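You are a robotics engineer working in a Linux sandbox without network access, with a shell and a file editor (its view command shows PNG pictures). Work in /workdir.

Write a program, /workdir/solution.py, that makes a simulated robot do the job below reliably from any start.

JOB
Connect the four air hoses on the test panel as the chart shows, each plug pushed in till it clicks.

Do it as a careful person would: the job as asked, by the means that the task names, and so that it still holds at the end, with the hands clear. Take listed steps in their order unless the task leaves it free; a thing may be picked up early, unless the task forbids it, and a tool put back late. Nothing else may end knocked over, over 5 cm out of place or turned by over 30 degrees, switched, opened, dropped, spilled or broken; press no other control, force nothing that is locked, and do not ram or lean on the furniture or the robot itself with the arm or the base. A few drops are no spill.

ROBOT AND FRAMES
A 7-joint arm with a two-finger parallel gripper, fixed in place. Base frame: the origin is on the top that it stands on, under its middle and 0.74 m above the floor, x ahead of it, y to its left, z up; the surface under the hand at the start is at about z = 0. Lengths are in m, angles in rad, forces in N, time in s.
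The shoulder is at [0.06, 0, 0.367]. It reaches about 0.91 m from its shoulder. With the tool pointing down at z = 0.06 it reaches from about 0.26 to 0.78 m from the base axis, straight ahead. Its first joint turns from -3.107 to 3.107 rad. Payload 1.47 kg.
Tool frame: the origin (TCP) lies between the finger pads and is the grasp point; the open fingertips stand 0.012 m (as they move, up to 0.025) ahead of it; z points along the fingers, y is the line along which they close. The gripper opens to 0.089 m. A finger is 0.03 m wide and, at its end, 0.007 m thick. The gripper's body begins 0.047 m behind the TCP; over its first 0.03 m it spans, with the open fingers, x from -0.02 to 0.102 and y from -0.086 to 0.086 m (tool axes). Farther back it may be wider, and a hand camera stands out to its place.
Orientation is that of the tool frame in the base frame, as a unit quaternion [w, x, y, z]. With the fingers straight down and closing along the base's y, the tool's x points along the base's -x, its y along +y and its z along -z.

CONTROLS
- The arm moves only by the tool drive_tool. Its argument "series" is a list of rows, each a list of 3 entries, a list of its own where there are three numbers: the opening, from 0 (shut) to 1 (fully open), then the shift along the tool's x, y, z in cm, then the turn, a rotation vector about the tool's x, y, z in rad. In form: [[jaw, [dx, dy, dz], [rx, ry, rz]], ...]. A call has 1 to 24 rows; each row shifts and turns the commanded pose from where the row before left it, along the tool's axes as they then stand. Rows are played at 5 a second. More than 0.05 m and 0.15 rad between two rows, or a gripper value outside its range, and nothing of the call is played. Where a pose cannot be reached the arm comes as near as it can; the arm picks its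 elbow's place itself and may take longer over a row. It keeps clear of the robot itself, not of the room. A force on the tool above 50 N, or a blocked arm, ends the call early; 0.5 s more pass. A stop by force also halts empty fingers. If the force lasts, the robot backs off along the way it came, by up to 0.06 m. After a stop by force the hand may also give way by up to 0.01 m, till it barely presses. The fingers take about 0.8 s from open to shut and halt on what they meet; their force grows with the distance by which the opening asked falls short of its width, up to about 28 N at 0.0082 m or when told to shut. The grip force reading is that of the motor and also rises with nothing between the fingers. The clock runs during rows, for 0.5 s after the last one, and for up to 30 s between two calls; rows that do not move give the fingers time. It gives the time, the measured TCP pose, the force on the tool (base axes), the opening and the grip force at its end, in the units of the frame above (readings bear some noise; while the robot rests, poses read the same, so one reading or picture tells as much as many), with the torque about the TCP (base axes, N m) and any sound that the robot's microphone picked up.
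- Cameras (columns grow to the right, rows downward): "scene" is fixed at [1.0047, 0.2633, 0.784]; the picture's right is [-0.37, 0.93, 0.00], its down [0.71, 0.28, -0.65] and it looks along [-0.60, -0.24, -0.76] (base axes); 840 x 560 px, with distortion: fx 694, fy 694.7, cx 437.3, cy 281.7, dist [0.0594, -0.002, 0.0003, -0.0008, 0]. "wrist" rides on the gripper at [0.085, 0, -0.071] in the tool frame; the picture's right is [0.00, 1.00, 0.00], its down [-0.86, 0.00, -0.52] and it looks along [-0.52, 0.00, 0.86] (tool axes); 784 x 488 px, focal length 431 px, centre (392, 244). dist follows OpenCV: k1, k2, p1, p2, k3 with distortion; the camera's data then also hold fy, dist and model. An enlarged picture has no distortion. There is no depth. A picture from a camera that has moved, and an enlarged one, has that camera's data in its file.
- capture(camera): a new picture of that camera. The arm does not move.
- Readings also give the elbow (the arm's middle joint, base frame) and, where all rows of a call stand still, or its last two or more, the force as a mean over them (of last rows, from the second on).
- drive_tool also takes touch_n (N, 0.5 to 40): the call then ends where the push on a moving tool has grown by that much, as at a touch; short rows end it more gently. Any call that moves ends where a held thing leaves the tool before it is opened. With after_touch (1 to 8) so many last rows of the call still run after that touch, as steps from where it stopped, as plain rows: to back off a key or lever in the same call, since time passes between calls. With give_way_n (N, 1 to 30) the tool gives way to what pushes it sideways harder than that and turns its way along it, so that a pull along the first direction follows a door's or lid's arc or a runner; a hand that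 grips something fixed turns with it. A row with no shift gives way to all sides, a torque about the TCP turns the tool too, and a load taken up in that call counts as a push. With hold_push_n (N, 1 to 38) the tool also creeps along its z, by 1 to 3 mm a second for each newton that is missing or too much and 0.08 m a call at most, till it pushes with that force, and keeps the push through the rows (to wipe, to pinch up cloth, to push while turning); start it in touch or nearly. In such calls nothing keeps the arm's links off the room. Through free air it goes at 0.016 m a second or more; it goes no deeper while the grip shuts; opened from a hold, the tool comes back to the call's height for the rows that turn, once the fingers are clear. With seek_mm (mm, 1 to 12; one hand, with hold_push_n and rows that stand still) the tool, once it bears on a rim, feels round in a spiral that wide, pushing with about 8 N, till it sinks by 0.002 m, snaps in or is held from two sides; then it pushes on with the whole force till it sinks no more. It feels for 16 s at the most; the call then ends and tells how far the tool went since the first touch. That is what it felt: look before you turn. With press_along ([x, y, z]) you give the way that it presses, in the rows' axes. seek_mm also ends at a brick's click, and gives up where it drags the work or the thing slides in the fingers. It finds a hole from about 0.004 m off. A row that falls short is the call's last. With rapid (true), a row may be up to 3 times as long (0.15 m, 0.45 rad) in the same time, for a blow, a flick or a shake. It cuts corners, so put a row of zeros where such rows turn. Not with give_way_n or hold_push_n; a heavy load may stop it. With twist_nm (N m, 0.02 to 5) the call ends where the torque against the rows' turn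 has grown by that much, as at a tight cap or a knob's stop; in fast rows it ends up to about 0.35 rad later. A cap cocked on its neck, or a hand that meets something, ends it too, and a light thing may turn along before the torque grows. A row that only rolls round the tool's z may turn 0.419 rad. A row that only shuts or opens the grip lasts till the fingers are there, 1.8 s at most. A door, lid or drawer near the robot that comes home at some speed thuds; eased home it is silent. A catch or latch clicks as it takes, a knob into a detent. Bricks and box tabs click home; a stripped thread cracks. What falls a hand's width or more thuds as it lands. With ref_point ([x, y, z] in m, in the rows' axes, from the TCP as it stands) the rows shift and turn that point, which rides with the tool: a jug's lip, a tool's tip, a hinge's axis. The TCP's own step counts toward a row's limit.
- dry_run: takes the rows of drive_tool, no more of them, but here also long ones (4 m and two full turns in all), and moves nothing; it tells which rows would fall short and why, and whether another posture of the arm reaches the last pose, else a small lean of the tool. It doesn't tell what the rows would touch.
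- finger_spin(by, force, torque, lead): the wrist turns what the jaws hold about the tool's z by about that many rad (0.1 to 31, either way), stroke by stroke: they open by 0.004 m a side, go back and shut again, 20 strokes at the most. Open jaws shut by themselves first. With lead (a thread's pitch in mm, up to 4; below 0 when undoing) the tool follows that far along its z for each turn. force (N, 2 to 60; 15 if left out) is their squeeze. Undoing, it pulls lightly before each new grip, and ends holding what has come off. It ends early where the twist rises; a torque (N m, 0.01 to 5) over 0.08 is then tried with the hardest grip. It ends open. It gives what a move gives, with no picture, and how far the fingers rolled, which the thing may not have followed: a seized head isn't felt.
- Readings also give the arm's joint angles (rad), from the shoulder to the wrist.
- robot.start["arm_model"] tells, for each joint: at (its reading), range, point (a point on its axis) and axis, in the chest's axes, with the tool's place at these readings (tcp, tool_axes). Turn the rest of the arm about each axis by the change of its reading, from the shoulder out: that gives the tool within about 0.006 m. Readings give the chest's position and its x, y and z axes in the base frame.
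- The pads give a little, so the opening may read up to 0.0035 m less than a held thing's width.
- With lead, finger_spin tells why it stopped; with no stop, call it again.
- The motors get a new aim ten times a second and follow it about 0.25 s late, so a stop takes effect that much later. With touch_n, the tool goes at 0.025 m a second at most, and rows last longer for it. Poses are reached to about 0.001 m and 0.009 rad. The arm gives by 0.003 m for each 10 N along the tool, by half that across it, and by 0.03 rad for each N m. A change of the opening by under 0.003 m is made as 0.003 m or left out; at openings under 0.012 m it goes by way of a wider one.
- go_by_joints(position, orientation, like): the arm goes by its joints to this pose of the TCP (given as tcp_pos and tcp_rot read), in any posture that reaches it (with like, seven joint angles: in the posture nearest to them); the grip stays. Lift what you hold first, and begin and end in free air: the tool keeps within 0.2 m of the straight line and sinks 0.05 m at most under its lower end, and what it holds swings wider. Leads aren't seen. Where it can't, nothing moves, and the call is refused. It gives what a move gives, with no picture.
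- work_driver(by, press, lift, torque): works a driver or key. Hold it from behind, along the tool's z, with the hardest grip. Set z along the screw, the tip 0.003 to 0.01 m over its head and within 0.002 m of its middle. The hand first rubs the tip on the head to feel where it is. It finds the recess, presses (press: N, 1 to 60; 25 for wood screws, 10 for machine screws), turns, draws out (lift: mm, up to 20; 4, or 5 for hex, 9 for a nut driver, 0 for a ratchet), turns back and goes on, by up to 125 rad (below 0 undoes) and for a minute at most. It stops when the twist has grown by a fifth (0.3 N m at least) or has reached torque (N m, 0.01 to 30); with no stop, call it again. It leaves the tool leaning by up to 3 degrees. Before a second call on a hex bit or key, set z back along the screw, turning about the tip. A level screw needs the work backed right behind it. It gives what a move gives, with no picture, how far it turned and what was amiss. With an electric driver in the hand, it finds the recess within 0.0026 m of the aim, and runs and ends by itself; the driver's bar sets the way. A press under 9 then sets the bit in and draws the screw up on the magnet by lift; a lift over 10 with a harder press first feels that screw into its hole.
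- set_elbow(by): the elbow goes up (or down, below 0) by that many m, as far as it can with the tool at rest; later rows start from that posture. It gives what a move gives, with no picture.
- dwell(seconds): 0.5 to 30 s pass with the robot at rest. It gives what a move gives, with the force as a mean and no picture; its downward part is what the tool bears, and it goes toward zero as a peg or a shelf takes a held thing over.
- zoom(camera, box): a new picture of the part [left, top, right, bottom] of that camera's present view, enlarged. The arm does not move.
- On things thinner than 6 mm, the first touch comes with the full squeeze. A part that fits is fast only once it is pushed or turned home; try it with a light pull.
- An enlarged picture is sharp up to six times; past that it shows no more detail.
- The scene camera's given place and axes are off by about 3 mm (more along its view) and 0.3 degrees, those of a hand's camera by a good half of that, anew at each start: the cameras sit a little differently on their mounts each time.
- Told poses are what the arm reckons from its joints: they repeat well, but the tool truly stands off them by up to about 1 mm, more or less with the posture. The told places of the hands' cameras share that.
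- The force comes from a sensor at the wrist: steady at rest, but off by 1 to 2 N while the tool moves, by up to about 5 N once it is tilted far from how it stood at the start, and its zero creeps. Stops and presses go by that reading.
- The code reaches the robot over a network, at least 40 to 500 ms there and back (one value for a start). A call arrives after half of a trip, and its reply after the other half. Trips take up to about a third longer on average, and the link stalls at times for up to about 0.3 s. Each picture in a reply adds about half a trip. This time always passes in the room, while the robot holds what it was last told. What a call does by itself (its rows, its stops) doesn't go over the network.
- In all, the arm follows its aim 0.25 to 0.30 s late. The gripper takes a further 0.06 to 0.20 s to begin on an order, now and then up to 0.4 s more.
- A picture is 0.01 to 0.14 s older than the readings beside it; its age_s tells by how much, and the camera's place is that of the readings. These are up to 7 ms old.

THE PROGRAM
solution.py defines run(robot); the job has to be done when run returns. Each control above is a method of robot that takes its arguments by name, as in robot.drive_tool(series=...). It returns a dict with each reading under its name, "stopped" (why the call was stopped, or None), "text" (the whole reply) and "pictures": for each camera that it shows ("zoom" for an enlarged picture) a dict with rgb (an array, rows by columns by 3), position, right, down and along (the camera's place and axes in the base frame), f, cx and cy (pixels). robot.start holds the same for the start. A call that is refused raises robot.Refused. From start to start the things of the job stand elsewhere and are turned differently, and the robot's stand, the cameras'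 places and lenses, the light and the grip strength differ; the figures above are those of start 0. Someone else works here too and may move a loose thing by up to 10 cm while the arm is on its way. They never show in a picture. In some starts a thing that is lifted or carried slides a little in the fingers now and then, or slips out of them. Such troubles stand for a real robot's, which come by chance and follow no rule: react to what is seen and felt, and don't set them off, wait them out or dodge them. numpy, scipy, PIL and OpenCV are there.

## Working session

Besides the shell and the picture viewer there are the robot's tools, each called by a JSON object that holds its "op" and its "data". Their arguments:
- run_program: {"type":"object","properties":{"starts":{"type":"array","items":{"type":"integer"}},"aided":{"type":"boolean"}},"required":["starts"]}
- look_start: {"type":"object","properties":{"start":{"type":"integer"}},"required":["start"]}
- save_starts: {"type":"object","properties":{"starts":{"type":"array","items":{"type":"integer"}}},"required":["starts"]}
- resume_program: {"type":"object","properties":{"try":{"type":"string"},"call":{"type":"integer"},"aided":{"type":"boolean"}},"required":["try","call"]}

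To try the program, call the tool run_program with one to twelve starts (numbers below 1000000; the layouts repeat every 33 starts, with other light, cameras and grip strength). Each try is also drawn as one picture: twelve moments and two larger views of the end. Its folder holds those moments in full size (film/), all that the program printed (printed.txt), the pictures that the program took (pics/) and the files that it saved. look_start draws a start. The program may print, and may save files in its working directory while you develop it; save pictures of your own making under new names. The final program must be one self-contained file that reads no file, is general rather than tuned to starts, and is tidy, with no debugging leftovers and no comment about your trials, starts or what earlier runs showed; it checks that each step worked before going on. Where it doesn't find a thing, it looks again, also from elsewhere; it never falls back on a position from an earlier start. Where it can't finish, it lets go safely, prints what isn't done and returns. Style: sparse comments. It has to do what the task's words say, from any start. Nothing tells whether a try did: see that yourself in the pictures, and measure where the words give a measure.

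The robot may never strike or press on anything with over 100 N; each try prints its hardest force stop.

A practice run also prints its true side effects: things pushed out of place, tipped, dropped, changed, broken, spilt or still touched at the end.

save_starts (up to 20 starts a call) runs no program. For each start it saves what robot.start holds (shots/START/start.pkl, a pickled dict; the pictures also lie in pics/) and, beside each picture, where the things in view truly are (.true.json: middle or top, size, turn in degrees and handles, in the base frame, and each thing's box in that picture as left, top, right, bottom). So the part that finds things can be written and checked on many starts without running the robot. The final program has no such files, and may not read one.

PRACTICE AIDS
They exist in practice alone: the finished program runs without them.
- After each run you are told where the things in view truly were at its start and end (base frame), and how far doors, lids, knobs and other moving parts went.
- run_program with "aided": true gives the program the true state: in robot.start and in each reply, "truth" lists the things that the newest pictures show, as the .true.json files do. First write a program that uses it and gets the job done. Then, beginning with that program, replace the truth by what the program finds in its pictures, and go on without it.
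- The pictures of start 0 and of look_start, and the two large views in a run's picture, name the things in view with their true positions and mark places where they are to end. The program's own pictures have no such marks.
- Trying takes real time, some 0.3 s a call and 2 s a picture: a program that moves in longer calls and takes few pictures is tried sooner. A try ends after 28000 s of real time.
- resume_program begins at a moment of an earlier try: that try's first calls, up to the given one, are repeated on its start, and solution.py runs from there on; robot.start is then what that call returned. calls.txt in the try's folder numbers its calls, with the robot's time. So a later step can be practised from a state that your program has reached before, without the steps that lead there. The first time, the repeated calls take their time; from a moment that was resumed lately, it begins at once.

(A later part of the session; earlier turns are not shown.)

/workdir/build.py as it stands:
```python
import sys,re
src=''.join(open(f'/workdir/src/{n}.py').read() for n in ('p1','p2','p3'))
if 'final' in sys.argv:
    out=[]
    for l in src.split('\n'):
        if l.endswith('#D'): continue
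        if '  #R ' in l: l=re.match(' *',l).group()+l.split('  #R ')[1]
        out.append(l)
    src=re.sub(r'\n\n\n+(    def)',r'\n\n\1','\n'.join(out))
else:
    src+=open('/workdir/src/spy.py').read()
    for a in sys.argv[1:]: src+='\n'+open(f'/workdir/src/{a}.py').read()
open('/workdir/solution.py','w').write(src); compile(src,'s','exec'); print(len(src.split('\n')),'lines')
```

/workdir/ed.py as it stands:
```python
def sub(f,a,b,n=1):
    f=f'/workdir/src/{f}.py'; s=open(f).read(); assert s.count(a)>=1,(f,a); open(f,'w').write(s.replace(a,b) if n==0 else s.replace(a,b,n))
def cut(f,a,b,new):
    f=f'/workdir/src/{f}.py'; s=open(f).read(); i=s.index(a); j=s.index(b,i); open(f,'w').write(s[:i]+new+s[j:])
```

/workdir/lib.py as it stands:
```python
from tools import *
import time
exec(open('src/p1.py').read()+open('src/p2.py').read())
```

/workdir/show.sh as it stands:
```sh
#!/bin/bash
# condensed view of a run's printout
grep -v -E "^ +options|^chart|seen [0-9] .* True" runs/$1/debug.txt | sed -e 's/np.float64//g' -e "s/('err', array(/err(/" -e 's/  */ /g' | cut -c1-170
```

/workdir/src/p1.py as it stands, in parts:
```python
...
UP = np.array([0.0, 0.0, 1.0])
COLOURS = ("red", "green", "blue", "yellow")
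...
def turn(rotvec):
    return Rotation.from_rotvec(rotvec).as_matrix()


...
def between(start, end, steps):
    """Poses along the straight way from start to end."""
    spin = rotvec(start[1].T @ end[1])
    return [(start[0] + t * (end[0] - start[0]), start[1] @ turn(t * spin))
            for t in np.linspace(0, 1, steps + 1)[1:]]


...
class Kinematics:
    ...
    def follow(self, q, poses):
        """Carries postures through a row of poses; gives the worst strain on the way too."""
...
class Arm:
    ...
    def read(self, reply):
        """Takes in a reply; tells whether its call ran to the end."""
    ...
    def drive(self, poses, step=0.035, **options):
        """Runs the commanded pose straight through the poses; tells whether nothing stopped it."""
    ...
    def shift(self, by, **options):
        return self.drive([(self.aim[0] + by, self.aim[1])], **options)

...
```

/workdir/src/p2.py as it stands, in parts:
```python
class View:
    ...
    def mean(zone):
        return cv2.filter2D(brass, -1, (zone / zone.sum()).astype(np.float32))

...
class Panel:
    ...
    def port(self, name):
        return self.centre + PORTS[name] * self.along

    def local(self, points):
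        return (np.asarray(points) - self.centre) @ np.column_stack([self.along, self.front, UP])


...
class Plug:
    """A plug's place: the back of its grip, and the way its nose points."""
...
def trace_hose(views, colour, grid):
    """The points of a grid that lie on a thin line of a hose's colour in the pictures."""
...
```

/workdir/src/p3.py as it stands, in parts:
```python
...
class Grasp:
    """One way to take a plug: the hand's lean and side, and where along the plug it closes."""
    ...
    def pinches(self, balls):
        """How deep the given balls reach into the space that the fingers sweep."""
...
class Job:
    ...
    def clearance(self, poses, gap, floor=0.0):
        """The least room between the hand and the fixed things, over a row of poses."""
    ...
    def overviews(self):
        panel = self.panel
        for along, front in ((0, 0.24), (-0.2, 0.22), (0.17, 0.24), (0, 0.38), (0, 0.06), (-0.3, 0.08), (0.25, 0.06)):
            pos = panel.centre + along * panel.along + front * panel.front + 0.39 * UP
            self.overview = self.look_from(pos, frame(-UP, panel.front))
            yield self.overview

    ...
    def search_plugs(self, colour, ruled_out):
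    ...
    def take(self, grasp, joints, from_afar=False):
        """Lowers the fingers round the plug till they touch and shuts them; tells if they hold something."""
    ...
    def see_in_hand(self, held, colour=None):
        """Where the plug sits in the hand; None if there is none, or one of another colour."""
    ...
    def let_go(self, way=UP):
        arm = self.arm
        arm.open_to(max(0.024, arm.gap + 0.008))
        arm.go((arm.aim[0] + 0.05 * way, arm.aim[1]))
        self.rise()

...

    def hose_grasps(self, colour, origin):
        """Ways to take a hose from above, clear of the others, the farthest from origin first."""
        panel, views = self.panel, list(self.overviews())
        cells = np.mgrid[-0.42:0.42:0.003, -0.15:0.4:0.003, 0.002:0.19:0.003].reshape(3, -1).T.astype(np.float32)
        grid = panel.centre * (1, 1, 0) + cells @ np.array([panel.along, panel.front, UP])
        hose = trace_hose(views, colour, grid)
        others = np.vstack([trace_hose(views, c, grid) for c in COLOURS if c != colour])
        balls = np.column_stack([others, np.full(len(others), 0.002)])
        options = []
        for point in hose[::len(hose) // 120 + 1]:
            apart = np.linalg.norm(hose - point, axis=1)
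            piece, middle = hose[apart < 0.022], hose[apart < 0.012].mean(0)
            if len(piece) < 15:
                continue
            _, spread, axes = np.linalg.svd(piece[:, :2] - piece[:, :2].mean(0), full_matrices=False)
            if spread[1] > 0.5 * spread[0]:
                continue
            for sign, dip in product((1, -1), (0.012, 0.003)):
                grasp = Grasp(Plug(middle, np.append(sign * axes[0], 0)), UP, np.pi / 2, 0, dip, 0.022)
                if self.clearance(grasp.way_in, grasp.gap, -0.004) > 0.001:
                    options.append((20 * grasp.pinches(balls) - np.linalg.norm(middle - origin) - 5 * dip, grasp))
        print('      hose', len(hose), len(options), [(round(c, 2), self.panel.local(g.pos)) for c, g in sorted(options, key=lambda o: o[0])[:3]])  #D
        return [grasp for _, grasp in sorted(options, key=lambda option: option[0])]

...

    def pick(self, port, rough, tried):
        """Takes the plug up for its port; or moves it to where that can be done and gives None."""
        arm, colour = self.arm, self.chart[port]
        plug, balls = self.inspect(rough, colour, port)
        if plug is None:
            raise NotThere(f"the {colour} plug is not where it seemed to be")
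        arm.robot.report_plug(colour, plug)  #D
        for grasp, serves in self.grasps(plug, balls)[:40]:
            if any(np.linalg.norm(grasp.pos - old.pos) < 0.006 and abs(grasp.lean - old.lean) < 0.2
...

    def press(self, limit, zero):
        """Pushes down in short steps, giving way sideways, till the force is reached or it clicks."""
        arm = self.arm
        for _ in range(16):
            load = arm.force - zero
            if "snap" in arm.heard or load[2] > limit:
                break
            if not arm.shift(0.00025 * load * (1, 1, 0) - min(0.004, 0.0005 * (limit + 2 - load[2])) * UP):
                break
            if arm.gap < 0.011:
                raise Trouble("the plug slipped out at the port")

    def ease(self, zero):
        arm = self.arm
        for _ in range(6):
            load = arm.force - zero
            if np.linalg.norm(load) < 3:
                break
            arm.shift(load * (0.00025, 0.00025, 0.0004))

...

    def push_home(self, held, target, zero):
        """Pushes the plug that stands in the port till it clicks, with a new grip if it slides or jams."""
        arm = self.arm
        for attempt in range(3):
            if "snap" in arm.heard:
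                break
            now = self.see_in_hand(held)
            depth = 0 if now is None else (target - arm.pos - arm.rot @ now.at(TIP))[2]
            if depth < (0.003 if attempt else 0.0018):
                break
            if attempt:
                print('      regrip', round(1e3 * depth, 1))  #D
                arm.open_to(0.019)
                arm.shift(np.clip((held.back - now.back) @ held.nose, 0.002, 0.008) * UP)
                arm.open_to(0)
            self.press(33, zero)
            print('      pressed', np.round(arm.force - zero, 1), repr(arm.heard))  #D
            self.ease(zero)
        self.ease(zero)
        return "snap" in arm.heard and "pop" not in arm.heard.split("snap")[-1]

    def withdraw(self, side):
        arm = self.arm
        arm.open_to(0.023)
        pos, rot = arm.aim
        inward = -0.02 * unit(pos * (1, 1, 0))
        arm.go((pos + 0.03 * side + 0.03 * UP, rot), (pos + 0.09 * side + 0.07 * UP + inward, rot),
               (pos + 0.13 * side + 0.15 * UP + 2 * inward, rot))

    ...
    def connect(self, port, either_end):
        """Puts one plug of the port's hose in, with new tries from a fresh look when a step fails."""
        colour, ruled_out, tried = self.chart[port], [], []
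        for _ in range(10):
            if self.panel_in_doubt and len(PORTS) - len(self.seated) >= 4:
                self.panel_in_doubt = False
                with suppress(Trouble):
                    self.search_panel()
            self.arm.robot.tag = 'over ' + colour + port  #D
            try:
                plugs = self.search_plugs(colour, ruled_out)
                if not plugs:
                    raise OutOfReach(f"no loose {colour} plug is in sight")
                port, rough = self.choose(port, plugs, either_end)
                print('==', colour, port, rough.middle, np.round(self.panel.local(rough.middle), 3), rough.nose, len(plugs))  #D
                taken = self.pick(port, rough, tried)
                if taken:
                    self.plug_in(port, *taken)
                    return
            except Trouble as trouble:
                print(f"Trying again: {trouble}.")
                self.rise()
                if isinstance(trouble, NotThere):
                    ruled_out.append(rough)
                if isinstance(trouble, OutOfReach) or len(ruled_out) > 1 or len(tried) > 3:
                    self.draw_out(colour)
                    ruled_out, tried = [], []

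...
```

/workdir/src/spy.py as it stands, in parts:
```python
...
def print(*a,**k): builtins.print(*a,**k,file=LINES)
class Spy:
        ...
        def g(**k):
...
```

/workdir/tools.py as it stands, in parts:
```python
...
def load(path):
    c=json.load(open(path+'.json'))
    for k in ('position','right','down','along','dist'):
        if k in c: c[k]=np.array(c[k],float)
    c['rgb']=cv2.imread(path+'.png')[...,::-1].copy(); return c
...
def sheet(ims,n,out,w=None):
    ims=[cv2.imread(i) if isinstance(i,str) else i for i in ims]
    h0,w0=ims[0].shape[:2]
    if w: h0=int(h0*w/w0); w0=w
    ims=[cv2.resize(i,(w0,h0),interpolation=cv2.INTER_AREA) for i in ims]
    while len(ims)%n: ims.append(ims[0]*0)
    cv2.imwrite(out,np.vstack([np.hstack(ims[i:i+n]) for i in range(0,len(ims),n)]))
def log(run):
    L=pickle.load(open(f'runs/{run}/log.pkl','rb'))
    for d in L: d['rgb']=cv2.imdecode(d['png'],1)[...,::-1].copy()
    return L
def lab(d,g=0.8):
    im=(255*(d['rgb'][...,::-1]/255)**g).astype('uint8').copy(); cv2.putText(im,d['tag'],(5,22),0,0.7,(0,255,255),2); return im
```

```bash
cd /workdir && for s in 28 32; do echo "#### $s"; ./show.sh 018_start$s | grep -v "^ seen\|^ try 0 0\|^ pressed\|^\[\|ring 61\|held moved" | grep -A26 TESTDROP | cut -c1-170 | head -48; done
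```

```text
#### 28
 TESTDROP 114 port greenC 3 [0.3258, 0.0841, 0.0995] 0.0
Trying again: the plug slipped out at the port.
== green C [ 0.263 -0.01 0.012] [ 0.193 -0.077 -0.03 ] [-0.991 0.131 0. ] 2
 call 131 plug [0.278 0.01 0.043] [-0.984 0.154 -0.084] err([ 2.4, -1.3, 0.4]), 87)
Trying again: the green plug lies out of reach.
 by way of high 0.06
 hose 2932 252 [((-0.34), array([ 0.111, -0.038, 0.027])), ((-0.34), array([ 0.111, -0.038, 0.027])), ((-0.34), array([ 0.107, -0.037, 0.026]))]
 by way of high 0.06
 touch True -1.2 0.1 gap 0.0028
 DRAWN [ 0.111 -0.038 0.027] [-0.001 0.22 0.001] 0.0028 [0.3 0.1 0.1]
== green C [0.402 0.256 0.012] [ 0.071 0.197 -0.03 ] [-0.707 -0.707 0. ] 2
 call 170 plug [0.405 0.256 0.019] [-0.709 -0.705 -0. ] err([ 3. , -0.5, 1.2]), 90)
 touch False -2.4 0.3 gap 0.0136
 put down [0.425 0.192 0.012] [-0.718 -0.696 -0. ] 0.9
 HEARD 183 thud, thud look greenC
Trying again: no loose green plug is in sight.
 hose 0 0 []
Trying again: no loose green plug is in sight.
 hose 0 0 []
Trying again: no loose green plug is in sight.
 hose 0 0 []
Trying again: no loose green plug is in sight.
 hose 0 0 []
Trying again: no loose green plug is in sight.
 hose 0 0 []
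Trying again: no loose green plug is in sight.
 hose 0 0 []
#### 32
 TESTDROP 230 port yellow3 2 [0.6792, -0.0319, 0.1295] 0.0
Trying again: the yellow plug did not get into port 3.
== yellow 3 [ 0.696 -0.078 0.012] [-0.121 -0.022 -0.03 ] [ 0.793 -0.609 0. ] 2
Trying again: the yellow plug is not where it seemed to be.
== yellow 3 [0.409 0.187 0.012] [ 0.185 0.221 -0.03 ] [0. 1. 0.] 1
 call 261 plug [0.408 0.189 0.016] [-0.043 0.999 0. ] err([-0.3, -0.9, 1.4]), 90)
 touch True -0.3 0.2 gap 0.0136
 ring 6 0.13 None
 ring 33 0.36 None
 put down [0.662 0.082 0.012] [-0.988 0.155 -0. ] 2.9
Trying again: the yellow plug did not get into port 3.
== yellow 3 [ 0.676 -0.085 0.012] [-0.101 -0.03 -0.03 ] [ 0.5 -0.866 0. ] 2
 call 295 plug [ 0.676 -0.057 0.048] [ 0.377 -0.926 -0. ] err([-0.7, -0.4, -1.7]), 90)
 touch True -0.6 0.3 gap 0.0136
 TESTDROP 308 port yellow3 3 [0.6808, -0.035, 0.1041] 0.0
Trying again: the yellow plug did not get into port 3.
== yellow 3 [ 0.666 -0.125 0.012] [-0.094 -0.071 -0.03 ] [0.131 0.991 0. ] 2
Trying again: the yellow plug is not where it seemed to be.
 hose 1295 254 [((-0.25), array([0.027, 0.035, 0.042])), ((-0.25), array([0.027, 0.035, 0.042])), ((-0.25), array([0.026, 0.039, 0.039]))]
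 touch False -2.8 -0.2 gap 0.0027
 DRAWN [0.027 0.035 0.042] [-0. 0.22 0. ] 0.0027 [-0.2 0.2 0.1]
== yellow 3 [ 0.685 -0.136 0.012] [-0.115 -0.08 -0.03 ] [0.866 0.5 0. ] 2
 call 361 plug [ 0.68 -0.117 0.027] [ 0.78 -0.069 -0.623] err([-2.8, -1.8, 0.9]), 57)
Trying again: the yellow plug lies out of reach.
 by way of high 0.06
 hose 1561 272 [((-0.24), array([-0.016, 0.04 , 0.051])), ((-0.24), array([-0.016, 0.04 , 0.051])), ((-0.24), array([-0.015, 0.042, 0.051]))]
 touch False -2.5 -0.6 gap 0.0027
 DRAWN [-0.016 0.04 0.051] [-0. 0.22 -0. ] 0.0027 [-0.3 0.3 0.6]
== yellow 3 [0.642 0.023 0.012] [-0.059 0.075 -0.03 ] [ 0.5 -0.866 0. ] 1
 call 401 plug [0.642 0.026 0.009] [ 0.527 -0.84 -0.13 ] err([ 0. , -1.4, -1.2]), 83)
 touch True 4.4 -0.0 Trying again: the yellow plug was missed.
== yellow 3 [0.642 0.023 0.012] [-0.059 0.074 -0.03 ] [ 0.5 -0.866 0. ] 1
 call 422 plug [0.642 0.026 0.008] [ 0.53 -0.84 -0.117] err([-1. , -1.2, -1. ]), 83)
 touch True 5.7 -0.1 Trying again: the yellow plug was missed.
== yellow 3 [0.642 0.022 0.012] [-0.059 0.074 -0.03 ] [ 0.5 -0.866 0. ] 1
 call 444 plug [0.642 0.026 0.009] [ 0.528 -0.84 -0.124] err([-0.6, -1.1, -1.2]), 83)
 touch False -1.5 0.1 gap 0.0136
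 put down [0.662 0.082 0.012] [ 0.527 -0.85 -0. ] 0.2
== yellow 3 [0.661 0.089 0.012] [-0.073 0.142 -0.03 ] [ 0.383 -0.924 0. ] 1
 call 471 plug [0.659 0.097 0.019] [ 0.405 -0.882 -0.243] err([-1.1, -0.4, -1.2]), 79)
 touch False -2.9 -0.5 gap 0.0136
```

```bash
cd /workdir && cat > ov.py <<'E'
from lib import *
import sys
ims=[]
for a in sys.argv[1:]:
    run,ns=a.split(':'); L=log(run)
    for n in map(int,ns.split(',')):
        d=next(d for d in L if d['n']>=n and d['cam']=='wrist'); d['tag']+=' %d'%d['n']; ims.append(lab(d))
sheet(ims,3,'v.png',520)
E
python ov.py 018_start28:110,115,165,175,200,230
```

```text
(no output)
```

View /workdir/v.png

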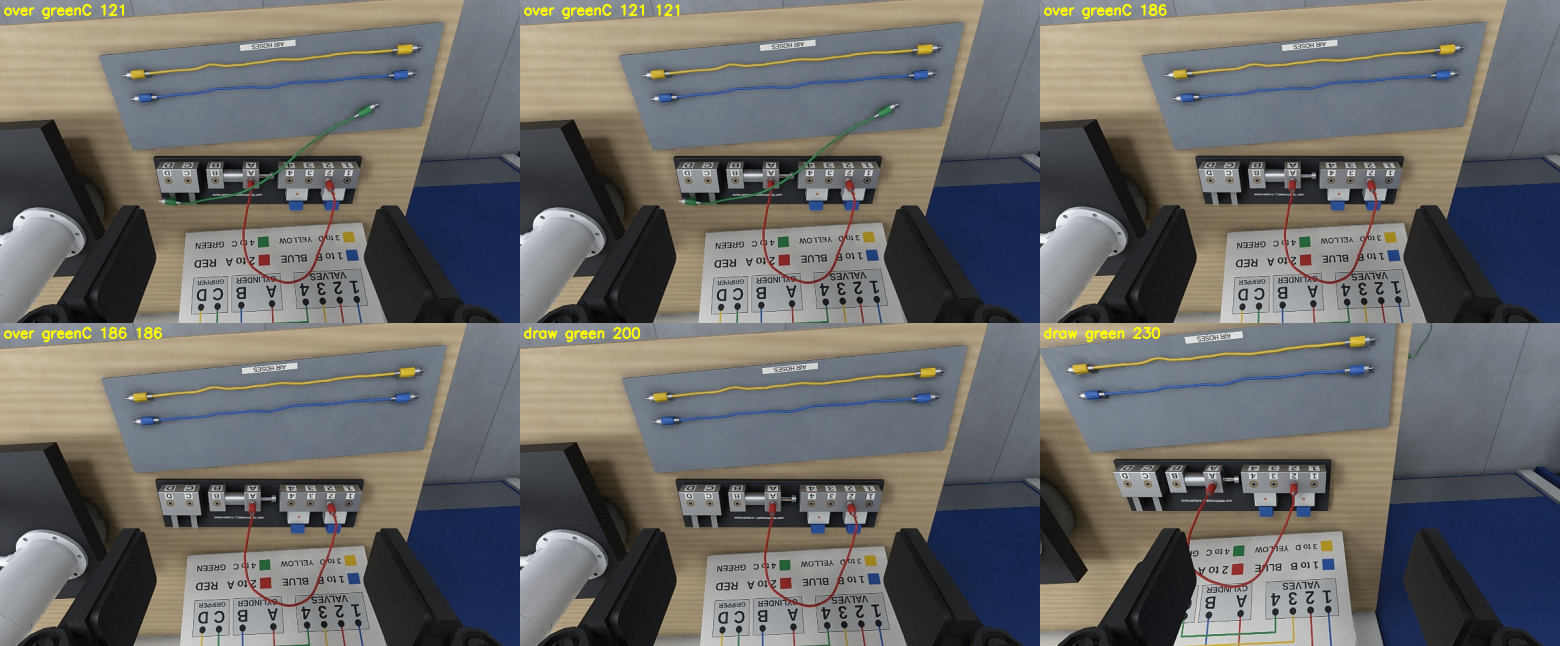

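```bash
cd /workdir && ./show.sh 018_start30 | grep -v "^ seen\|^ try 0 0\|^ pressed\|^\[\|ring 61\|^==\|by way" | grep -A62 TESTDROP | cut -c1-150 | head -80; echo; ./show.sh 018_start27 | grep -B8 -A1 "SEATED yellow 3" | cut -c1-150;  ./show.sh 018_start27 | grep -B1 -A1 refused | cut -c1-130 | head -30
```

```text
 TESTDROP 33 port red2 2 [0.7127, 0.0888, 0.0975] 0.0
Trying again: the red plug did not get into port 2.
 call 51 plug [0.773 0.021 0.026] [ 0.965 0.139 -0.221] err([ 3.5, -0.2, 0.2]), 67)
 touch True 8.4 -0.2 Trying again: the red plug was missed.
 call 73 plug [0.773 0.021 0.026] [ 0.965 0.136 -0.225] err([ 2.9, -0.2, 0.4]), 67)
 touch False -3.3 0.5 gap 0.0137
 call 81 held moved [0. 0. 0.4] 12.4 err([ 2.3, -1. , 1.2]), 67)
 call 90 held moved [-0.9 -0. -0.4] 13.6 err([2.1, 0.2, 1.4]), 10)
 call 96 held moved [-0.2 -0.4 -0.3] 13.7 err([ 1.3, -0. , 1.8]), 10)
 call 101 held moved [-1.4 -0.4 -0.3] 13.6 err([ 1.2, -0.7, 1.6]), 9)
 call 107 held moved [-0. 0.5 -0.3] 13.7 err([ 1.8, -0.1, 1.8]), 10)
 put down [0.696 0.157 0.012] [-0.984 0.176 -0. ] 2.9
Trying again: the red plug did not get into port 2.
 call 130 plug [0.704 0.157 0.019] [-0.406 0.891 -0.202] err([-0.6, 1. , 0.2]), 80)
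 touch False -3.1 -0.5 gap 0.0137
 call 137 held moved [ 0.3 -0.1 0.3] 13.8 err([-0.4, 0.6, 0.5]), 80)
 call 146 held moved [-1.8 -0.2 0. ] 14.0 err([-1.6, -0.4, 0.3]), 4)
 call 151 held moved [0.1 0. 0.4] 14.0 err([-0.8, -0.9, 0.2]), 1)
 SEATED red 2 offset [ -0.2 0.4 -10.4] az 12 t 228.5
 call 172 plug [0.373 0.141 0.006] [-0.986 0.167 -0. ] err([-1.1, -0.1, 0.2]), 90)
 touch True 9.2 -0.4 Trying again: the red plug was missed.
 call 190 plug [0.373 0.141 0.006] [-0.986 0.164 -0. ] err([-1.1, -0.3, 0.3]), 90)
 touch True 9.9 0.1 Trying again: the red plug was missed.
 call 207 plug [0.373 0.142 0.007] [-0.986 0.167 0. ] err([-0.1, -0. , 0.3]), 90)
 touch True 8.7 1.1 Trying again: the red plug was missed.
 call 226 plug [0.373 0.141 0.006] [-0.986 0.168 0. ] err([-0.7, -0.1, 0.2]), 90)
 touch True 9.2 0.4 Trying again: the red plug was missed.
 hose 2652 206 [((-0.4), array([ 0.194, 0.072, -0.02 ])), ((-0.4), array([ 0.194, 0.072, -0.02 ])), ((-0.38), array([ 0.172, 0.069, -0.021]))]
 touch True 12.6 -0.5 DRAWN [ 0.194 0.072 -0.02 ] [ 0.195 0.072 -0.008] 0.0216 [-0.6 -0.2 1.8]
 call 266 plug [0.373 0.142 0.006] [-0.99 0.139 -0. ] err([-1.4, -0. , 0.3]), 90)
 touch True 9.6 0.3 Trying again: the red plug was missed.
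 call 282 plug [0.373 0.142 0.007] [-0.991 0.135 -0. ] err([-0.1, 0.2, 0.4]), 90)
 touch True 8.5 -0.0 Trying again: the red plug was missed.
 call 298 plug [0.372 0.142 0.005] [-0.99 0.139 -0. ] err([-2. , 0. , 0.4]), 90)
 touch True 10.3 -0.4 Trying again: the red plug was missed.
 call 315 plug [0.373 0.142 0.006] [-0.99 0.139 -0. ] err([-1.2, 0. , 0.4]), 90)
 touch True 10.0 -0.2 Trying again: the red plug was missed.
 hose 2592 208 [((-0.36), array([ 0.196, 0.07 , -0.016])), ((-0.36), array([ 0.196, 0.07 , -0.016])), ((-0.36), array([ 0.194, 0.071, -0.014]))]
 touch True 7.9 -0.4 DRAWN [ 0.196 0.07 -0.016] [ 0.197 0.069 -0.008] 0.0216 [-0.4 -0.2 1.9]
 call 353 plug [0.372 0.142 0.006] [-0.99 0.139 -0. ] err([-0.8, 0.1, 0.5]), 90)
 touch True 8.9 -0.3 Trying again: the red plug was missed.
 call 369 plug [0.372 0.142 0.007] [-0.991 0.136 -0. ] err([0. , 0.1, 0.5]), 90)
 touch True 8.3 -0.3 Trying again: the red plug was missed.
 call 388 plug [0.708 0.216 0.015] [ 1. 0.003 -0. ] err([-0.7, -0.2, 0.5]), 90)
 touch True -0.1 0.2 gap 0.0137
 call 393 held moved [-0.4 0.2 0.6] 14.2 err([-0.2, -0.5, 0.4]), 90)
 call 403 held moved [-1. -0.5 -0.6] 13.9 err([-0.3, -0.8, 0.4]), 1)
 call 410 held moved [-0.2 0.4 0. ] 14.0 err([-0.5, -0.4, 0.6]), 0)
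 SEATED green 4 offset [-0.1 0.4 -9.9] az 0 t 626.0
 call 430 plug [0.314 0.201 0.016] [-0.872 0.49 -0. ] err([-0.1, 0. , 0.4]), 90)
 touch True -0.7 -0.4 gap 0.0137
 call 435 held moved [-0.2 -0.5 1.3] 13.9 err([-0.3, -0.6, 0.7]), 90)
 TESTDROP 440 port greenC 1 [0.439, 0.0914, 0.1305] 0.0
Trying again: the green plug did not get into port C.
Trying again: the green plug is not where it seemed to be.
 call 479 plug [0.411 0.067 0.048] [-0.157 0.988 -0. ] err([-1.4, 0. , 0.5]), 90)
 touch True -1.9 -0.2 gap 0.0137
 put down [0.351 0.189 0.012] [-0.921 0.391 -0. ] 0.9
 call 502 plug [0.345 0.201 0.016] [-0.503 0.864 -0. ] err([0.1, 0.5, 0.9]), 90)
 touch True -0.8 0.9 gap 0.0137
 call 507 held moved [-0.7 -0.1 -0.1] 13.8 err([-0.6, -0.2, 0.1]), 90)
 call 516 held moved [-0.9 -0.2 -0.4] 13.8 err([-1.3, -0.1, 0.2]), 3)
 call 523 held moved [-0.2 0.2 -0.4] 13.9 err([-1.5, -0.7, 0.3]), 2)
 SEATED green C offset [-0.8 0.1 -9.5] az 0 t 780.9
 call 542 plug [0.268 0.256 0.015] [-1. -0.012 -0. ] err([-0.9, -0.5, 0.7]), 90)
 touch True 0.1 0.6 gap 0.0137
 call 547 held moved [-0.9 -0.2 -0.5] 13.4 err([-0.5, -0.3, 0.8]), 90)
 call 556 held moved [-0.8 -0.1 -0.5] 13.9 err([-0.8, -0.3, -0.1]), 0)
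 call 563 held moved [ 0.1 -0.1 0. ] 13.8 err([-0.9, -0.8, 0.7]), 0)
 SEATED blue B offset [-0.3 0.8 -9.9] az 0 t 834.0
 call 583 plug [0.707 0.298 0.015] [ 1. 0.001 -0. ] err([-0.6, -0.4, 1. ]), 90)
 touch True -0.2 -0.0 gap 0.0137
 call 588 held moved [-0.1 -0. -0.1] 14.2 err([-0.6, 0.2, 0.9]), 90)
 call 597 held moved [-1. -0.1 -0.4] 13.7 err([-0.1, -0.5, 0.1]), 1)
 call 605 held moved [ 0.2 0.1 -0.3] 14.0 err([-0.4, 0.4, 0.6]), 1)
 SEATED yellow 3 offset [ -0. 0.1 -10.2] az 0 t 894.5
 call 627 plug [0.732 0.278 0.017] [ 0.485 0.874 -0. ] err([0.6, 0.3, 0.9]), 90)
 touch True -1.2 -0.1 gap 0.0137
 call 632 held moved [-0.5 0. -0.2] 13.9 err([ 0. , -0.5, 0.6]), 90)
 call 641 held moved [-1.5 -0.2 -0.1] 13.8 err([-1. , -0.7, 0.7]), 0)

 touch True 0.6 -0.5 gap 0.0136
 call 449 held moved [-1.1 -0.1 -1. ] 13.7 err([-0.5, 0.6, 0.8]), 91)
 ring 61 0.95 [ 0.1 -2. -0.6]
 ring 61 0.69 [-0.2 -2.3 -0.1]
 call 456 held moved [-1.1 0.4 -1.1] 13.9 err([-1. , 1. , 0.1]), 2)
 try 0 0 touch -0.1 depth 4.3 [-3.3 0.6 11.7] [ 0.9 -0.2 0.6]
 call 463 held moved [-0.3 0. 0.4] 13.9 err([-1.2, 1.1, 0.8]), 0)
 pressed [-2.5 -0.3 18.4] 'snap'
 SEATED yellow 3 offset [ 0.4 -0.2 -7.7] az 0 t 689.0
== blue 1 [0.755 0.104 0.012] [-0.258 0.163 -0.03 ] [0.966 0.259 0. ] 1
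 by way of high 0.06
 refused 1 it found no way there; nothing moved
 refused 5 it found no way there; nothing moved
Trying again: the green plug was missed.
--
 by way of high 0.12
 refused 1 it found no way there; nothing moved
 refused 5 it found no way there; nothing moved
Trying again: the green plug was missed.
--
 by way of high 0.06
 refused 1 it found no way there; nothing moved
 refused 5 it found no way there; nothing moved
Trying again: the green plug was missed.
```

```bash
cd /workdir && ./show.sh 018_start27 | grep -v "^ seen\|^ try 0 0\|^ pressed\|^\[\|ring 61" | grep -B7 -A12 -m1 refused | cut -c1-150; for r in runs/01[45]_* runs/01[78]_*; do grep -h SEATED $r/debug.txt; done | python -c "
import sys,re,numpy as np
z=np.array([float(re.search(r'offset \[(.*?)\]',l).group(1).split()[2]) for l in sys.stdin]); print(len(z),np.sort(z)[-15:],np.median(z))"; for r in runs/01[45]_* runs/01[78]_*; do grep -h "pressed.*snap" $r/debug.txt; done | python -c "
import sys,re,numpy as np
z=np.array([float(re.search(r'\[(.*?)\]',l).group(1).split()[2]) for l in sys.stdin]); print(len(z),np.percentile(z,[0,10,50,90,100]))"
```

```text
 call 107 held moved [-1.2 0.1 -0.1] 13.6 err([-1. , 0.5, 0.8]), 90)
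 call 115 held moved [-0.6 0.2 -0.3] 13.9 err([-1.8, 0.1, -0.3]), 0)
 TESTDROP 117 port greenC 3 [0.3612, -0.0442, 0.0975] 0.0
Trying again: the plug slipped out at the port.
== green C [ 0.301 -0.121 0.012] [ 0.199 -0.055 -0.03 ] [-0.924 0.383 0. ] 2
 call 137 plug [ 0.303 -0.109 0.028] [-0.889 0.116 -0.444] err([1.2, 0.5, 0.1]), 64)
 by way of high 0.06
 refused 1 it found no way there; nothing moved
 refused 5 it found no way there; nothing moved
Trying again: the green plug was missed.
== green C [ 0.301 -0.121 0.012] [ 0.199 -0.055 -0.03 ] [-0.924 0.383 0. ] 2
 call 159 plug [ 0.303 -0.109 0.029] [-0.887 0.117 -0.446] err([ 1.7, 0.5, -0. ]), 64)
 by way of high 0.12
 refused 1 it found no way there; nothing moved
 refused 5 it found no way there; nothing moved
Trying again: the green plug was missed.
== green C [ 0.301 -0.12 0.012] [ 0.199 -0.055 -0.03 ] [-0.924 0.383 0. ] 2
 call 181 plug [ 0.303 -0.11 0.027] [-0.892 0.12 -0.437] err([0.6, 0.4, 0.4]), 64)
 by way of high 0.06
 refused 1 it found no way there; nothing moved
195 [-9.4 -9.4 -9.4 -9.4 -9.3 -9.3 -9.3 -9.3 -9.2 -9.1 -9.1 -9.  -8.9 -8.5
 -7.7] -10.0
195 [ 8.2  9.1 14.1 17.  19.5]
```

```bash
cd /workdir && python - <<'E'
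from ed import *
cut('p3','    def hose_grasps(','    def pick(self','''    def trace(self, colour):
        """Points on the hose of a colour, and balls for all the others."""
        panel, views = self.panel, list(self.overviews())
        cells = np.mgrid[-0.42:0.42:0.003, -0.15:0.4:0.003, 0.002:0.19:0.003].reshape(3, -1).T
        grid = panel.centre * (1, 1, 0) + cells @ np.array([panel.along, panel.front, UP])
        others = np.vstack([trace_hose(views, c, grid) for c in COLOURS if c != colour])
        return trace_hose(views, colour, grid), np.column_stack([others, np.full(len(others), 0.002)])

    def hose_grasps(self, hose, balls, origin):
        """Ways to take a hose from above, clear of the others, the farthest from origin first."""
        options = []
        for point in hose[::len(hose) // 120 + 1]:
            apart = np.linalg.norm(hose - point, axis=1)
            piece, middle = hose[apart < 0.022, :2], hose[apart < 0.012].mean(0)
            _, spread, axes = np.linalg.svd(piece - piece.mean(0), full_matrices=False)
            if len(piece) < 15 or spread[1] > 0.5 * spread[0]:
                continue
            for sign, dip in product((1, -1), (0.012, 0.003)):
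                grasp = Grasp(Plug(middle, np.append(sign * axes[0], 0)), UP, np.pi / 2, 0, dip, 0.022)
                if self.clearance(grasp.way_in, grasp.gap, -0.004) > 0.001:
                    options.append((20 * grasp.pinches(balls) - np.linalg.norm(middle - origin) - 5 * dip, grasp))
        print('      hose', len(hose), len(options), [(round(c, 2), self.panel.local(g.pos)) for c, g in sorted(options, key=lambda o: o[0])[:1]])  #D
        return [grasp for _, grasp in sorted(options, key=lambda option: option[0])]

    def draw_out(self, colour):
        """Takes a hose whose plug cannot be had and lays it along the panel's front; tells if it could."""
        arm, panel = self.arm, self.panel
        arm.robot.tag = 'draw ' + colour  #D
        hose, balls = self.trace(colour)
        middle, missed = panel.centre + 0.13 * panel.front, []
        origin = next((panel.port(n) for n in self.seated if self.chart[n] == colour), middle + 0.1 * panel.front)
        for grasp in self.hose_grasps(hose, balls, origin)[:150]:
            if len(missed) > 3 or any(np.linalg.norm(grasp.pos - pos) < 0.04 for pos in missed):
                continue
            along, front, _ = panel.local(panel.centre + grasp.rot[:, 0])
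            spin = turn(np.arctan(front / (along + 1e-9)) * UP)
            goal = middle + np.clip(spin @ (grasp.pos - hose.mean(0)) @ panel.along, -0.18, 0.18) * panel.along
            lifted = (np.append(grasp.pos[:2], max(grasp.pos[2] + 0.05, 0.16)), grasp.rot)
            over = (goal + 0.08 * UP, spin @ grasp.rot)
            postures = self.kin.postures(*grasp.way_in[0])
            strain = self.kin.follow(postures, between(lifted, over, 5))[1] if len(postures) else [np.inf]
            if min(strain) > 30:
                continue
            taken = self.take(grasp, postures[np.argmin(strain)], from_afar=True)
            if taken:
                arm.drive([lifted, over], touch_n=5)
                arm.shift((goal - arm.pos) * UP, touch_n=4)
            print('      DRAWN', taken, panel.local(grasp.pos), panel.local(goal), panel.local(arm.pos), arm.gap, arm.force)  #D
            self.let_go()
            if taken:
                return True
            missed.append(grasp.pos)
        return False

''')
sub('p3','''            try:
                plugs = self.search_plugs(colour, ruled_out)
''','''            plugs = self.search_plugs(colour, ruled_out)
            try:
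''')
sub('p3','''len(tried) > 3:
                    self.draw_out(colour)
''','''len(tried) > 2:
                    if not self.draw_out(colour) and not plugs:
                        return
''')
sub('p3','''    def press(self, limit, zero):
        """Pushes down in short steps, giving way sideways, till the force is reached or it clicks."""''','''    def press(self, limit, zero, till_click=True):
        """Pushes down in short steps, giving way sideways, till the force is reached or it clicks."""''')
sub('p3','if "snap" in arm.heard or load[2] > limit:','if load[2] > limit or till_click and "snap" in arm.heard:')
s=open('src/p3.py').read(); i=s.index('    def push_home'); print(s[i:s.index('    def withdraw')])
E
```

```text
    def push_home(self, held, target, zero):
        """Pushes the plug that stands in the port till it clicks, with a new grip if it slides or jams."""
        arm = self.arm
        for attempt in range(3):
            if "snap" in arm.heard:
                break
            now = self.see_in_hand(held)
            depth = 0 if now is None else (target - arm.pos - arm.rot @ now.at(TIP))[2]
            if depth < (0.003 if attempt else 0.0018):
                break
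            if attempt:
                print('      regrip', round(1e3 * depth, 1))  #D
                arm.open_to(0.019)
                arm.shift(np.clip((held.back - now.back) @ held.nose, 0.002, 0.008) * UP)
                arm.open_to(0)
            self.press(33, zero)
            print('      pressed', np.round(arm.force - zero, 1), repr(arm.heard))  #D
            self.ease(zero)
        self.ease(zero)
        return "snap" in arm.heard and "pop" not in arm.heard.split("snap")[-1]
```

```bash
cd /workdir && python - <<'E'
from ed import *
sub('p3','def press(self, limit, zero, till_click=True):','def press(self, limit, zero):')
sub('p3','if load[2] > limit or till_click and "snap" in arm.heard:','if "snap" in arm.heard or load[2] > limit:')
sub('p3','''                break
            now = self.see_in_hand(held)
            depth =''','''                break
            if attempt:
                self.ease(zero)
            now = self.see_in_hand(held)
            depth =''')
sub('p3','''repr(arm.heard))  #D
            self.ease(zero)
        self.ease(zero)
''','''repr(arm.heard))  #D
        if "snap" in arm.heard and (arm.force - zero)[2] < 25:
            arm.shift(-0.0025 * UP)
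            print('      firm', np.round(arm.force - zero, 1))  #D
        self.ease(zero)
''')
E
python build.py portdrops
```

```text
1368 lines
```

{"op": "run_program", "data": {"starts": [28,30,32,1,4,9], "aided": true}}

```text
start 28: the program ran to its end; ended at 612 s after 481 calls; force stops 0; side effects: none; picture: runs/019_start28/film.png
truly, at the start (base frame, m): blue air hose middle [0.494, 0.233, 0.012]; blue hose plug middle [0.722, 0.24, 0.016], turned -88.0 degrees; blue hose plug middle [0.267, 0.226, 0.016], turned -88.0 degrees; red air hose middle [0.497, 0.151, 0.012]; red hose plug middle [0.725, 0.158, 0.016], turned -88.0 degrees; red hose plug middle [0.269, 0.144, 0.016], turned -88.0 degrees; yellow air hose middle [0.493, 0.274, 0.012]; yellow hose plug middle [0.721, 0.281, 0.016], turned -88.0 degrees; yellow hose plug middle [0.265, 0.267, 0.016], turned -88.0 degrees; green air hose middle [0.496, 0.192, 0.012]; green hose plug middle [0.723, 0.199, 0.016], turned -88.0 degrees; green hose plug middle [0.268, 0.185, 0.016], turned -88.0 degrees; air test panel middle [0.46, 0.029, 0.021], turned 176.0 degrees; hose board middle [0.495, 0.218, 0.005], turned -178.0 degrees; hose chart middle [0.489, -0.207, 0.133], turned -179.0 degrees
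truly, at the end (base frame, m): blue air hose middle [0.515, 0.051, 0.089]; blue hose plug middle [0.637, 0.044, 0.052], turned -71.0 degrees; blue hose plug middle [0.378, 0.06, 0.052], turned 110.0 degrees; red air hose middle [0.499, -0.017, 0.113]; red hose plug middle [0.599, 0.046, 0.052], turned -71.0 degrees; red hose plug middle [0.448, 0.056, 0.052], turned 64.0 degrees; yellow air hose middle [0.409, 0.02, 0.135]; yellow hose plug middle [0.561, 0.049, 0.052], turned -72.0 degrees; yellow hose plug middle [0.286, 0.065, 0.052], turned 64.0 degrees; green air hose middle [0.449, -0.001, 0.086]; green hose plug middle [0.524, 0.051, 0.052], turned -27.0 degrees; green hose plug middle [0.324, 0.063, 0.052], turned 111.0 degrees; hose board middle [0.495, 0.218, 0.005], turned -178.0 degrees
seated 8 {'TESTDROP': 2, 'Trying': 4, 'HEARD': 1, 'way of': 2, 'DRAWN': 3}
All four hoses are connected.

start 30: the program ran to its end; ended at 1244 s after 809 calls; force stops 0; side effects: air red plug0 on the floor; air red plug1 on the floor; picture: runs/019_start30/film.png
truly, at the start (base frame, m): blue air hose middle [0.488, 0.257, 0.012]; blue hose plug middle [0.715, 0.257, 0.016], turned -90.0 degrees; blue hose plug middle [0.26, 0.256, 0.016], turned -90.0 degrees; red air hose middle [0.488, 0.175, 0.012]; red hose plug middle [0.716, 0.175, 0.016], turned -90.0 degrees; red hose plug middle [0.26, 0.174, 0.016], turned -90.0 degrees; yellow air hose middle [0.488, 0.298, 0.012]; yellow hose plug middle [0.715, 0.298, 0.016], turned -90.0 degrees; yellow hose plug middle [0.26, 0.297, 0.016], turned -90.0 degrees; green air hose middle [0.488, 0.216, 0.012]; green hose plug middle [0.716, 0.216, 0.016], turned -90.0 degrees; green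 hose plug middle [0.26, 0.215, 0.016], turned -90.0 degrees; hose board middle [0.488, 0.241, 0.005], turned -180.0 degrees
truly, at the end (base frame, m): blue air hose middle [0.638, 0.066, 0.098]; blue hose plug middle [0.751, 0.067, 0.052], turned -56.0 degrees; blue hose plug middle [0.49, 0.068, 0.052], turned 126.0 degrees; red hose plug middle [1.001, 0.319, -0.733], turned 145.0 degrees; yellow air hose middle [0.524, 0.029, 0.132]; yellow hose plug middle [0.674, 0.068, 0.053], turned -68.0 degrees; yellow hose plug middle [0.398, 0.068, 0.052], turned 68.0 degrees; green air hose middle [0.514, 0.052, 0.071]; green hose plug middle [0.637, 0.067, 0.052], turned -68.0 degrees; green hose plug middle [0.436, 0.069, 0.052], turned 68.0 degrees; hose board middle [0.488, 0.241, 0.005], turned -180.0 degrees
seated 6 {'TESTDROP': 2, 'Trying': 16, 'not where': 1, 'HEARD': 1, 'put down': 1, 'try 1 0': 1}
Not connected: port 2, A.

start 32: the program ran to its end; ended at 1623 s after 1223 calls; force stops 0; side effects: none; picture: runs/019_start32/film.png
truly, at the start (base frame, m): blue air hose middle [0.604, 0.144, 0.012]; blue hose plug middle [0.832, 0.139, 0.016], turned -91.0 degrees; blue hose plug middle [0.376, 0.148, 0.016], turned -91.0 degrees; red air hose middle [0.603, 0.062, 0.012]; red hose plug middle [0.83, 0.057, 0.016], turned -91.0 degrees; red hose plug middle [0.375, 0.066, 0.016], turned -91.0 degrees; yellow air hose middle [0.605, 0.185, 0.012]; yellow hose plug middle [0.833, 0.18, 0.016], turned -91.0 degrees; yellow hose plug middle [0.377, 0.189, 0.016], turned -91.0 degrees; green air hose middle [0.603, 0.103, 0.012]; green hose plug middle [0.831, 0.098, 0.016], turned -91.0 degrees; green hose plug middle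 [0.376, 0.107, 0.016], turned -91.0 degrees; hose board middle [0.604, 0.129, 0.005], turned 179.0 degrees; air test panel middle [0.576, -0.073, 0.021], turned 176.0 degrees
truly, at the end (base frame, m): blue air hose middle [0.533, 0.126, 0.044]; blue hose plug middle [0.554, 0.254, -0.082], turned 26.0 degrees; blue hose plug middle [0.494, -0.04, 0.054], turned 111.0 degrees; red air hose middle [0.617, -0.107, 0.142]; red hose plug middle [0.715, -0.057, 0.052], turned -72.0 degrees; red hose plug middle [0.564, -0.046, 0.052], turned 64.0 degrees; yellow air hose middle [0.562, -0.066, 0.112]; yellow hose plug middle [0.677, -0.054, 0.052], turned 91.0 degrees; yellow hose plug middle [0.402, -0.034, 0.052], turned 109.0 degrees; green air hose middle [0.563, -0.103, 0.089]; green hose plug middle [0.64, -0.052, 0.052], turned -27.0 degrees; green hose plug middle [0.44, -0.037, 0.052], turned 108.0 degrees; hose board middle [0.604, 0.129, 0.005], turned 179.0 degrees
seated 7 {'TESTDROP': 2, 'Trying': 33, 'not where': 27, 'HEARD': 1, 'way of': 2, 'DRAWN': 16}
Not connected: port 1.

start 1: the program ran to its end; ended at 657 s after 532 calls; force stops 0; side effects: none; picture: runs/019_start1/film.png
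truly, at the start (base frame, m): blue air hose middle [0.409, 0.227, 0.012]; blue hose plug middle [0.636, 0.225, 0.016], turned -90.0 degrees; blue hose plug middle [0.181, 0.229, 0.016], turned -90.0 degrees; red air hose middle [0.408, 0.145, 0.012]; red hose plug middle [0.636, 0.143, 0.016], turned -90.0 degrees; red hose plug middle [0.18, 0.147, 0.016], turned -90.0 degrees; yellow air hose middle [0.409, 0.268, 0.012]; yellow hose plug middle [0.637, 0.266, 0.016], turned -90.0 degrees; yellow hose plug middle [0.181, 0.27, 0.016], turned -90.0 degrees; green air hose middle [0.408, 0.186, 0.012]; green hose plug middle [0.636, 0.184, 0.016], turned -90.0 degrees; green hose plug middle [0.18, 0.188, 0.016], turned -90.0 degrees; air test panel middle [0.53, 0.011, 0.021], turned 179.0 degrees; hose board middle [0.408, 0.212, 0.005], turned 180.0 degrees; hose chart middle [0.48, -0.211, 0.133], turned 179.0 degrees
truly, at the end (base frame, m): blue air hose middle [0.584, -0.004, 0.131]; blue hose plug middle [0.706, 0.034, 0.052], turned -23.0 degrees; blue hose plug middle [0.446, 0.038, 0.052], turned 113.0 degrees; red air hose middle [0.579, 0.05, 0.062]; red hose plug middle [0.668, 0.036, 0.054], turned -70.0 degrees; red hose plug middle [0.516, 0.037, 0.053], turned -68.0 degrees; yellow air hose middle [0.481, 0.0, 0.135]; yellow hose plug middle [0.63, 0.036, 0.052], turned -69.0 degrees; yellow hose plug middle [0.354, 0.04, 0.052], turned 68.0 degrees; green air hose middle [0.474, -0.015, 0.14]; green hose plug middle [0.592, 0.036, 0.052], turned -69.0 degrees; green hose plug middle [0.392, 0.039, 0.052], turned 67.0 degrees
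seated 8 {'TESTDROP': 2, 'Trying': 6, 'regrip': 1, 'try 1 0': 1, 'DRAWN': 3}
All four hoses are connected.

start 4: the program ran to its end; ended at 43 s after 29 calls; force stops 0; side effects: none; picture: runs/019_start4/film.png
truly, at the start (base frame, m): blue air hose middle [0.542, 0.083, 0.012]; blue hose plug middle [0.769, 0.078, 0.016], turned -91.0 degrees; blue hose plug middle [0.314, 0.088, 0.016], turned -91.0 degrees; red air hose middle [0.54, 0.002, 0.012]; red hose plug middle [0.767, -0.004, 0.016], turned -91.0 degrees; red hose plug middle [0.312, 0.006, 0.016], turned -91.0 degrees; yellow air hose middle [0.542, 0.124, 0.012]; yellow hose plug middle [0.77, 0.119, 0.016], turned -91.0 degrees; yellow hose plug middle [0.315, 0.129, 0.016], turned -91.0 degrees; green air hose middle [0.541, 0.042, 0.012]; green hose plug middle [0.768, 0.037, 0.016], turned -91.0 degrees; green hose plug middle [0.313, 0.047, 0.016], turned -91.0 degrees; air test panel middle [0.641, -0.114, 0.021], turned 177.0 degrees; hose board middle [0.541, 0.068, 0.005], turned 179.0 degrees; hose chart middle [0.621, -0.359, 0.133], turned 167.0 degrees
truly, at the end (base frame, m): blue air hose middle [0.542, 0.083, 0.012]; blue hose plug middle [0.769, 0.078, 0.016], turned -91.0 degrees; blue hose plug middle [0.314, 0.088, 0.016], turned -91.0 degrees; red air hose middle [0.54, 0.002, 0.012]; red hose plug middle [0.767, -0.004, 0.016], turned -91.0 degrees; red hose plug middle [0.312, 0.006, 0.016], turned -91.0 degrees; yellow air hose middle [0.542, 0.124, 0.012]; yellow hose plug middle [0.77, 0.119, 0.016], turned -91.0 degrees; yellow hose plug middle [0.315, 0.129, 0.016], turned -91.0 degrees; green air hose middle [0.541, 0.042, 0.012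]; green hose plug middle [0.768, 0.037, 0.016], turned -91.0 degrees; green hose plug middle [0.313, 0.047, 0.016], turned -91.0 degrees
seated 0 {'Stopped': 1}
Not connected: port 1, 2, 3, 4, A, B, C, D.

start 9: the program ran to its end; ended at 446 s after 363 calls; force stops 0; side effects: none; picture: runs/019_start9/film.png
truly, at the start (base frame, m): blue air hose middle [0.593, 0.258, 0.012]; blue hose plug middle [0.821, 0.258, 0.016], turned -90.0 degrees; blue hose plug middle [0.365, 0.258, 0.016], turned -90.0 degrees; red air hose middle [0.593, 0.176, 0.012]; red hose plug middle [0.821, 0.176, 0.016], turned -90.0 degrees; red hose plug middle [0.365, 0.176, 0.016], turned -90.0 degrees; yellow air hose middle [0.593, 0.299, 0.012]; yellow hose plug middle [0.821, 0.299, 0.016], turned -90.0 degrees; yellow hose plug middle [0.365, 0.299, 0.016], turned -90.0 degrees; green air hose middle [0.593, 0.217, 0.012]; green hose plug middle [0.821, 0.217, 0.016], turned -90.0 degrees; green hose plug middle [0.365, 0.217, 0.016], turned -90.0 degrees; hose chart middle [0.67, -0.165, 0.133], turned -180.0 degrees; air test panel middle [0.522, 0.037, 0.021], turned -176.0 degrees
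truly, at the end (base frame, m): blue air hose middle [0.588, 0.066, 0.105]; blue hose plug middle [0.696, 0.075, 0.052], turned -19.0 degrees; blue hose plug middle [0.437, 0.058, 0.052], turned 117.0 degrees; red air hose middle [0.604, 0.01, 0.139]; red hose plug middle [0.658, 0.072, 0.052], turned -20.0 degrees; red hose plug middle [0.506, 0.062, 0.052], turned 116.0 degrees; yellow air hose middle [0.471, 0.03, 0.141]; yellow hose plug middle [0.62, 0.07, 0.052], turned -64.0 degrees; yellow hose plug middle [0.345, 0.052, 0.052], turned 72.0 degrees; green air hose middle [0.513, 0.006, 0.089]; green hose plug middle [0.582, 0.067, 0.052], turned -19.0 degrees; green hose plug middle [0.383, 0.054, 0.052], turned 118.0 degrees; hose board middle [0.593, 0.243, 0.005], turned 180.0 degrees
seated 8 {'Trying': 1}
All four hoses are connected.
```

```bash
cd /workdir; cat runs/019_start4/debug.txt | cut -c1-200; python - <<'E'
from lib import *
L=log('019_start4'); print([(d['n'],d['tag'],d['cam'],np.round(d['pos'],2).tolist()) for d in L])
sheet([lab(d) for d in L][:15],4,'v.png',440)
E
grep -h "^mount\|^chart" runs/012_start4/printed.txt
```

```text
mount [-1.7 -0.1 -1.1] panel [0.535 0.144 0.042] [ 1.   -0.02  0.  ]
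Stopped: the chart could not be read.
[(4, 'panel', 'wrist', [0.52, 0.09, 0.38]), (6, 'panel', 'wrist', [0.52, 0.25, 0.38]), (8, 'panel', 'wrist', [0.53, 0.08, 0.26]), (9, 'panel', 'wrist', [0.53, 0.08, 0.26]), (11, 'chart', 'wrist', [0.53, 0.11, 0.38]), (12, 'chart', 'zoom', [0.53, 0.11, 0.38]), (14, 'chart', 'wrist', [0.66, 0.17, 0.35]), (15, 'chart', 'zoom', [0.66, 0.17, 0.35]), (17, 'chart', 'wrist', [0.42, 0.18, 0.35]), (18, 'chart', 'zoom', [0.42, 0.18, 0.35]), (20, 'chart', 'wrist', [0.53, 0.01, 0.44]), (21, 'chart', 'zoom', [0.53, 0.01, 0.44]), (23, 'chart', 'wrist', [0.72, 0.09, 0.39]), (24, 'chart', 'zoom', [0.72, 0.09, 0.39]), (26, 'chart', 'wrist', [0.28, 0.1, 0.39]), (27, 'chart', 'zoom', [0.28, 0.1, 0.39])]
mount [-1.7 -0.2 -0.9] panel [ 0.643 -0.088  0.042] [-0.999  0.054  0.   ]
chart {'1': 'blue', '2': 'red', '3': 'yellow', '4': 'green', 'A': 'red', 'B': 'blue', 'C': 'green', 'D': 'yellow'}
```

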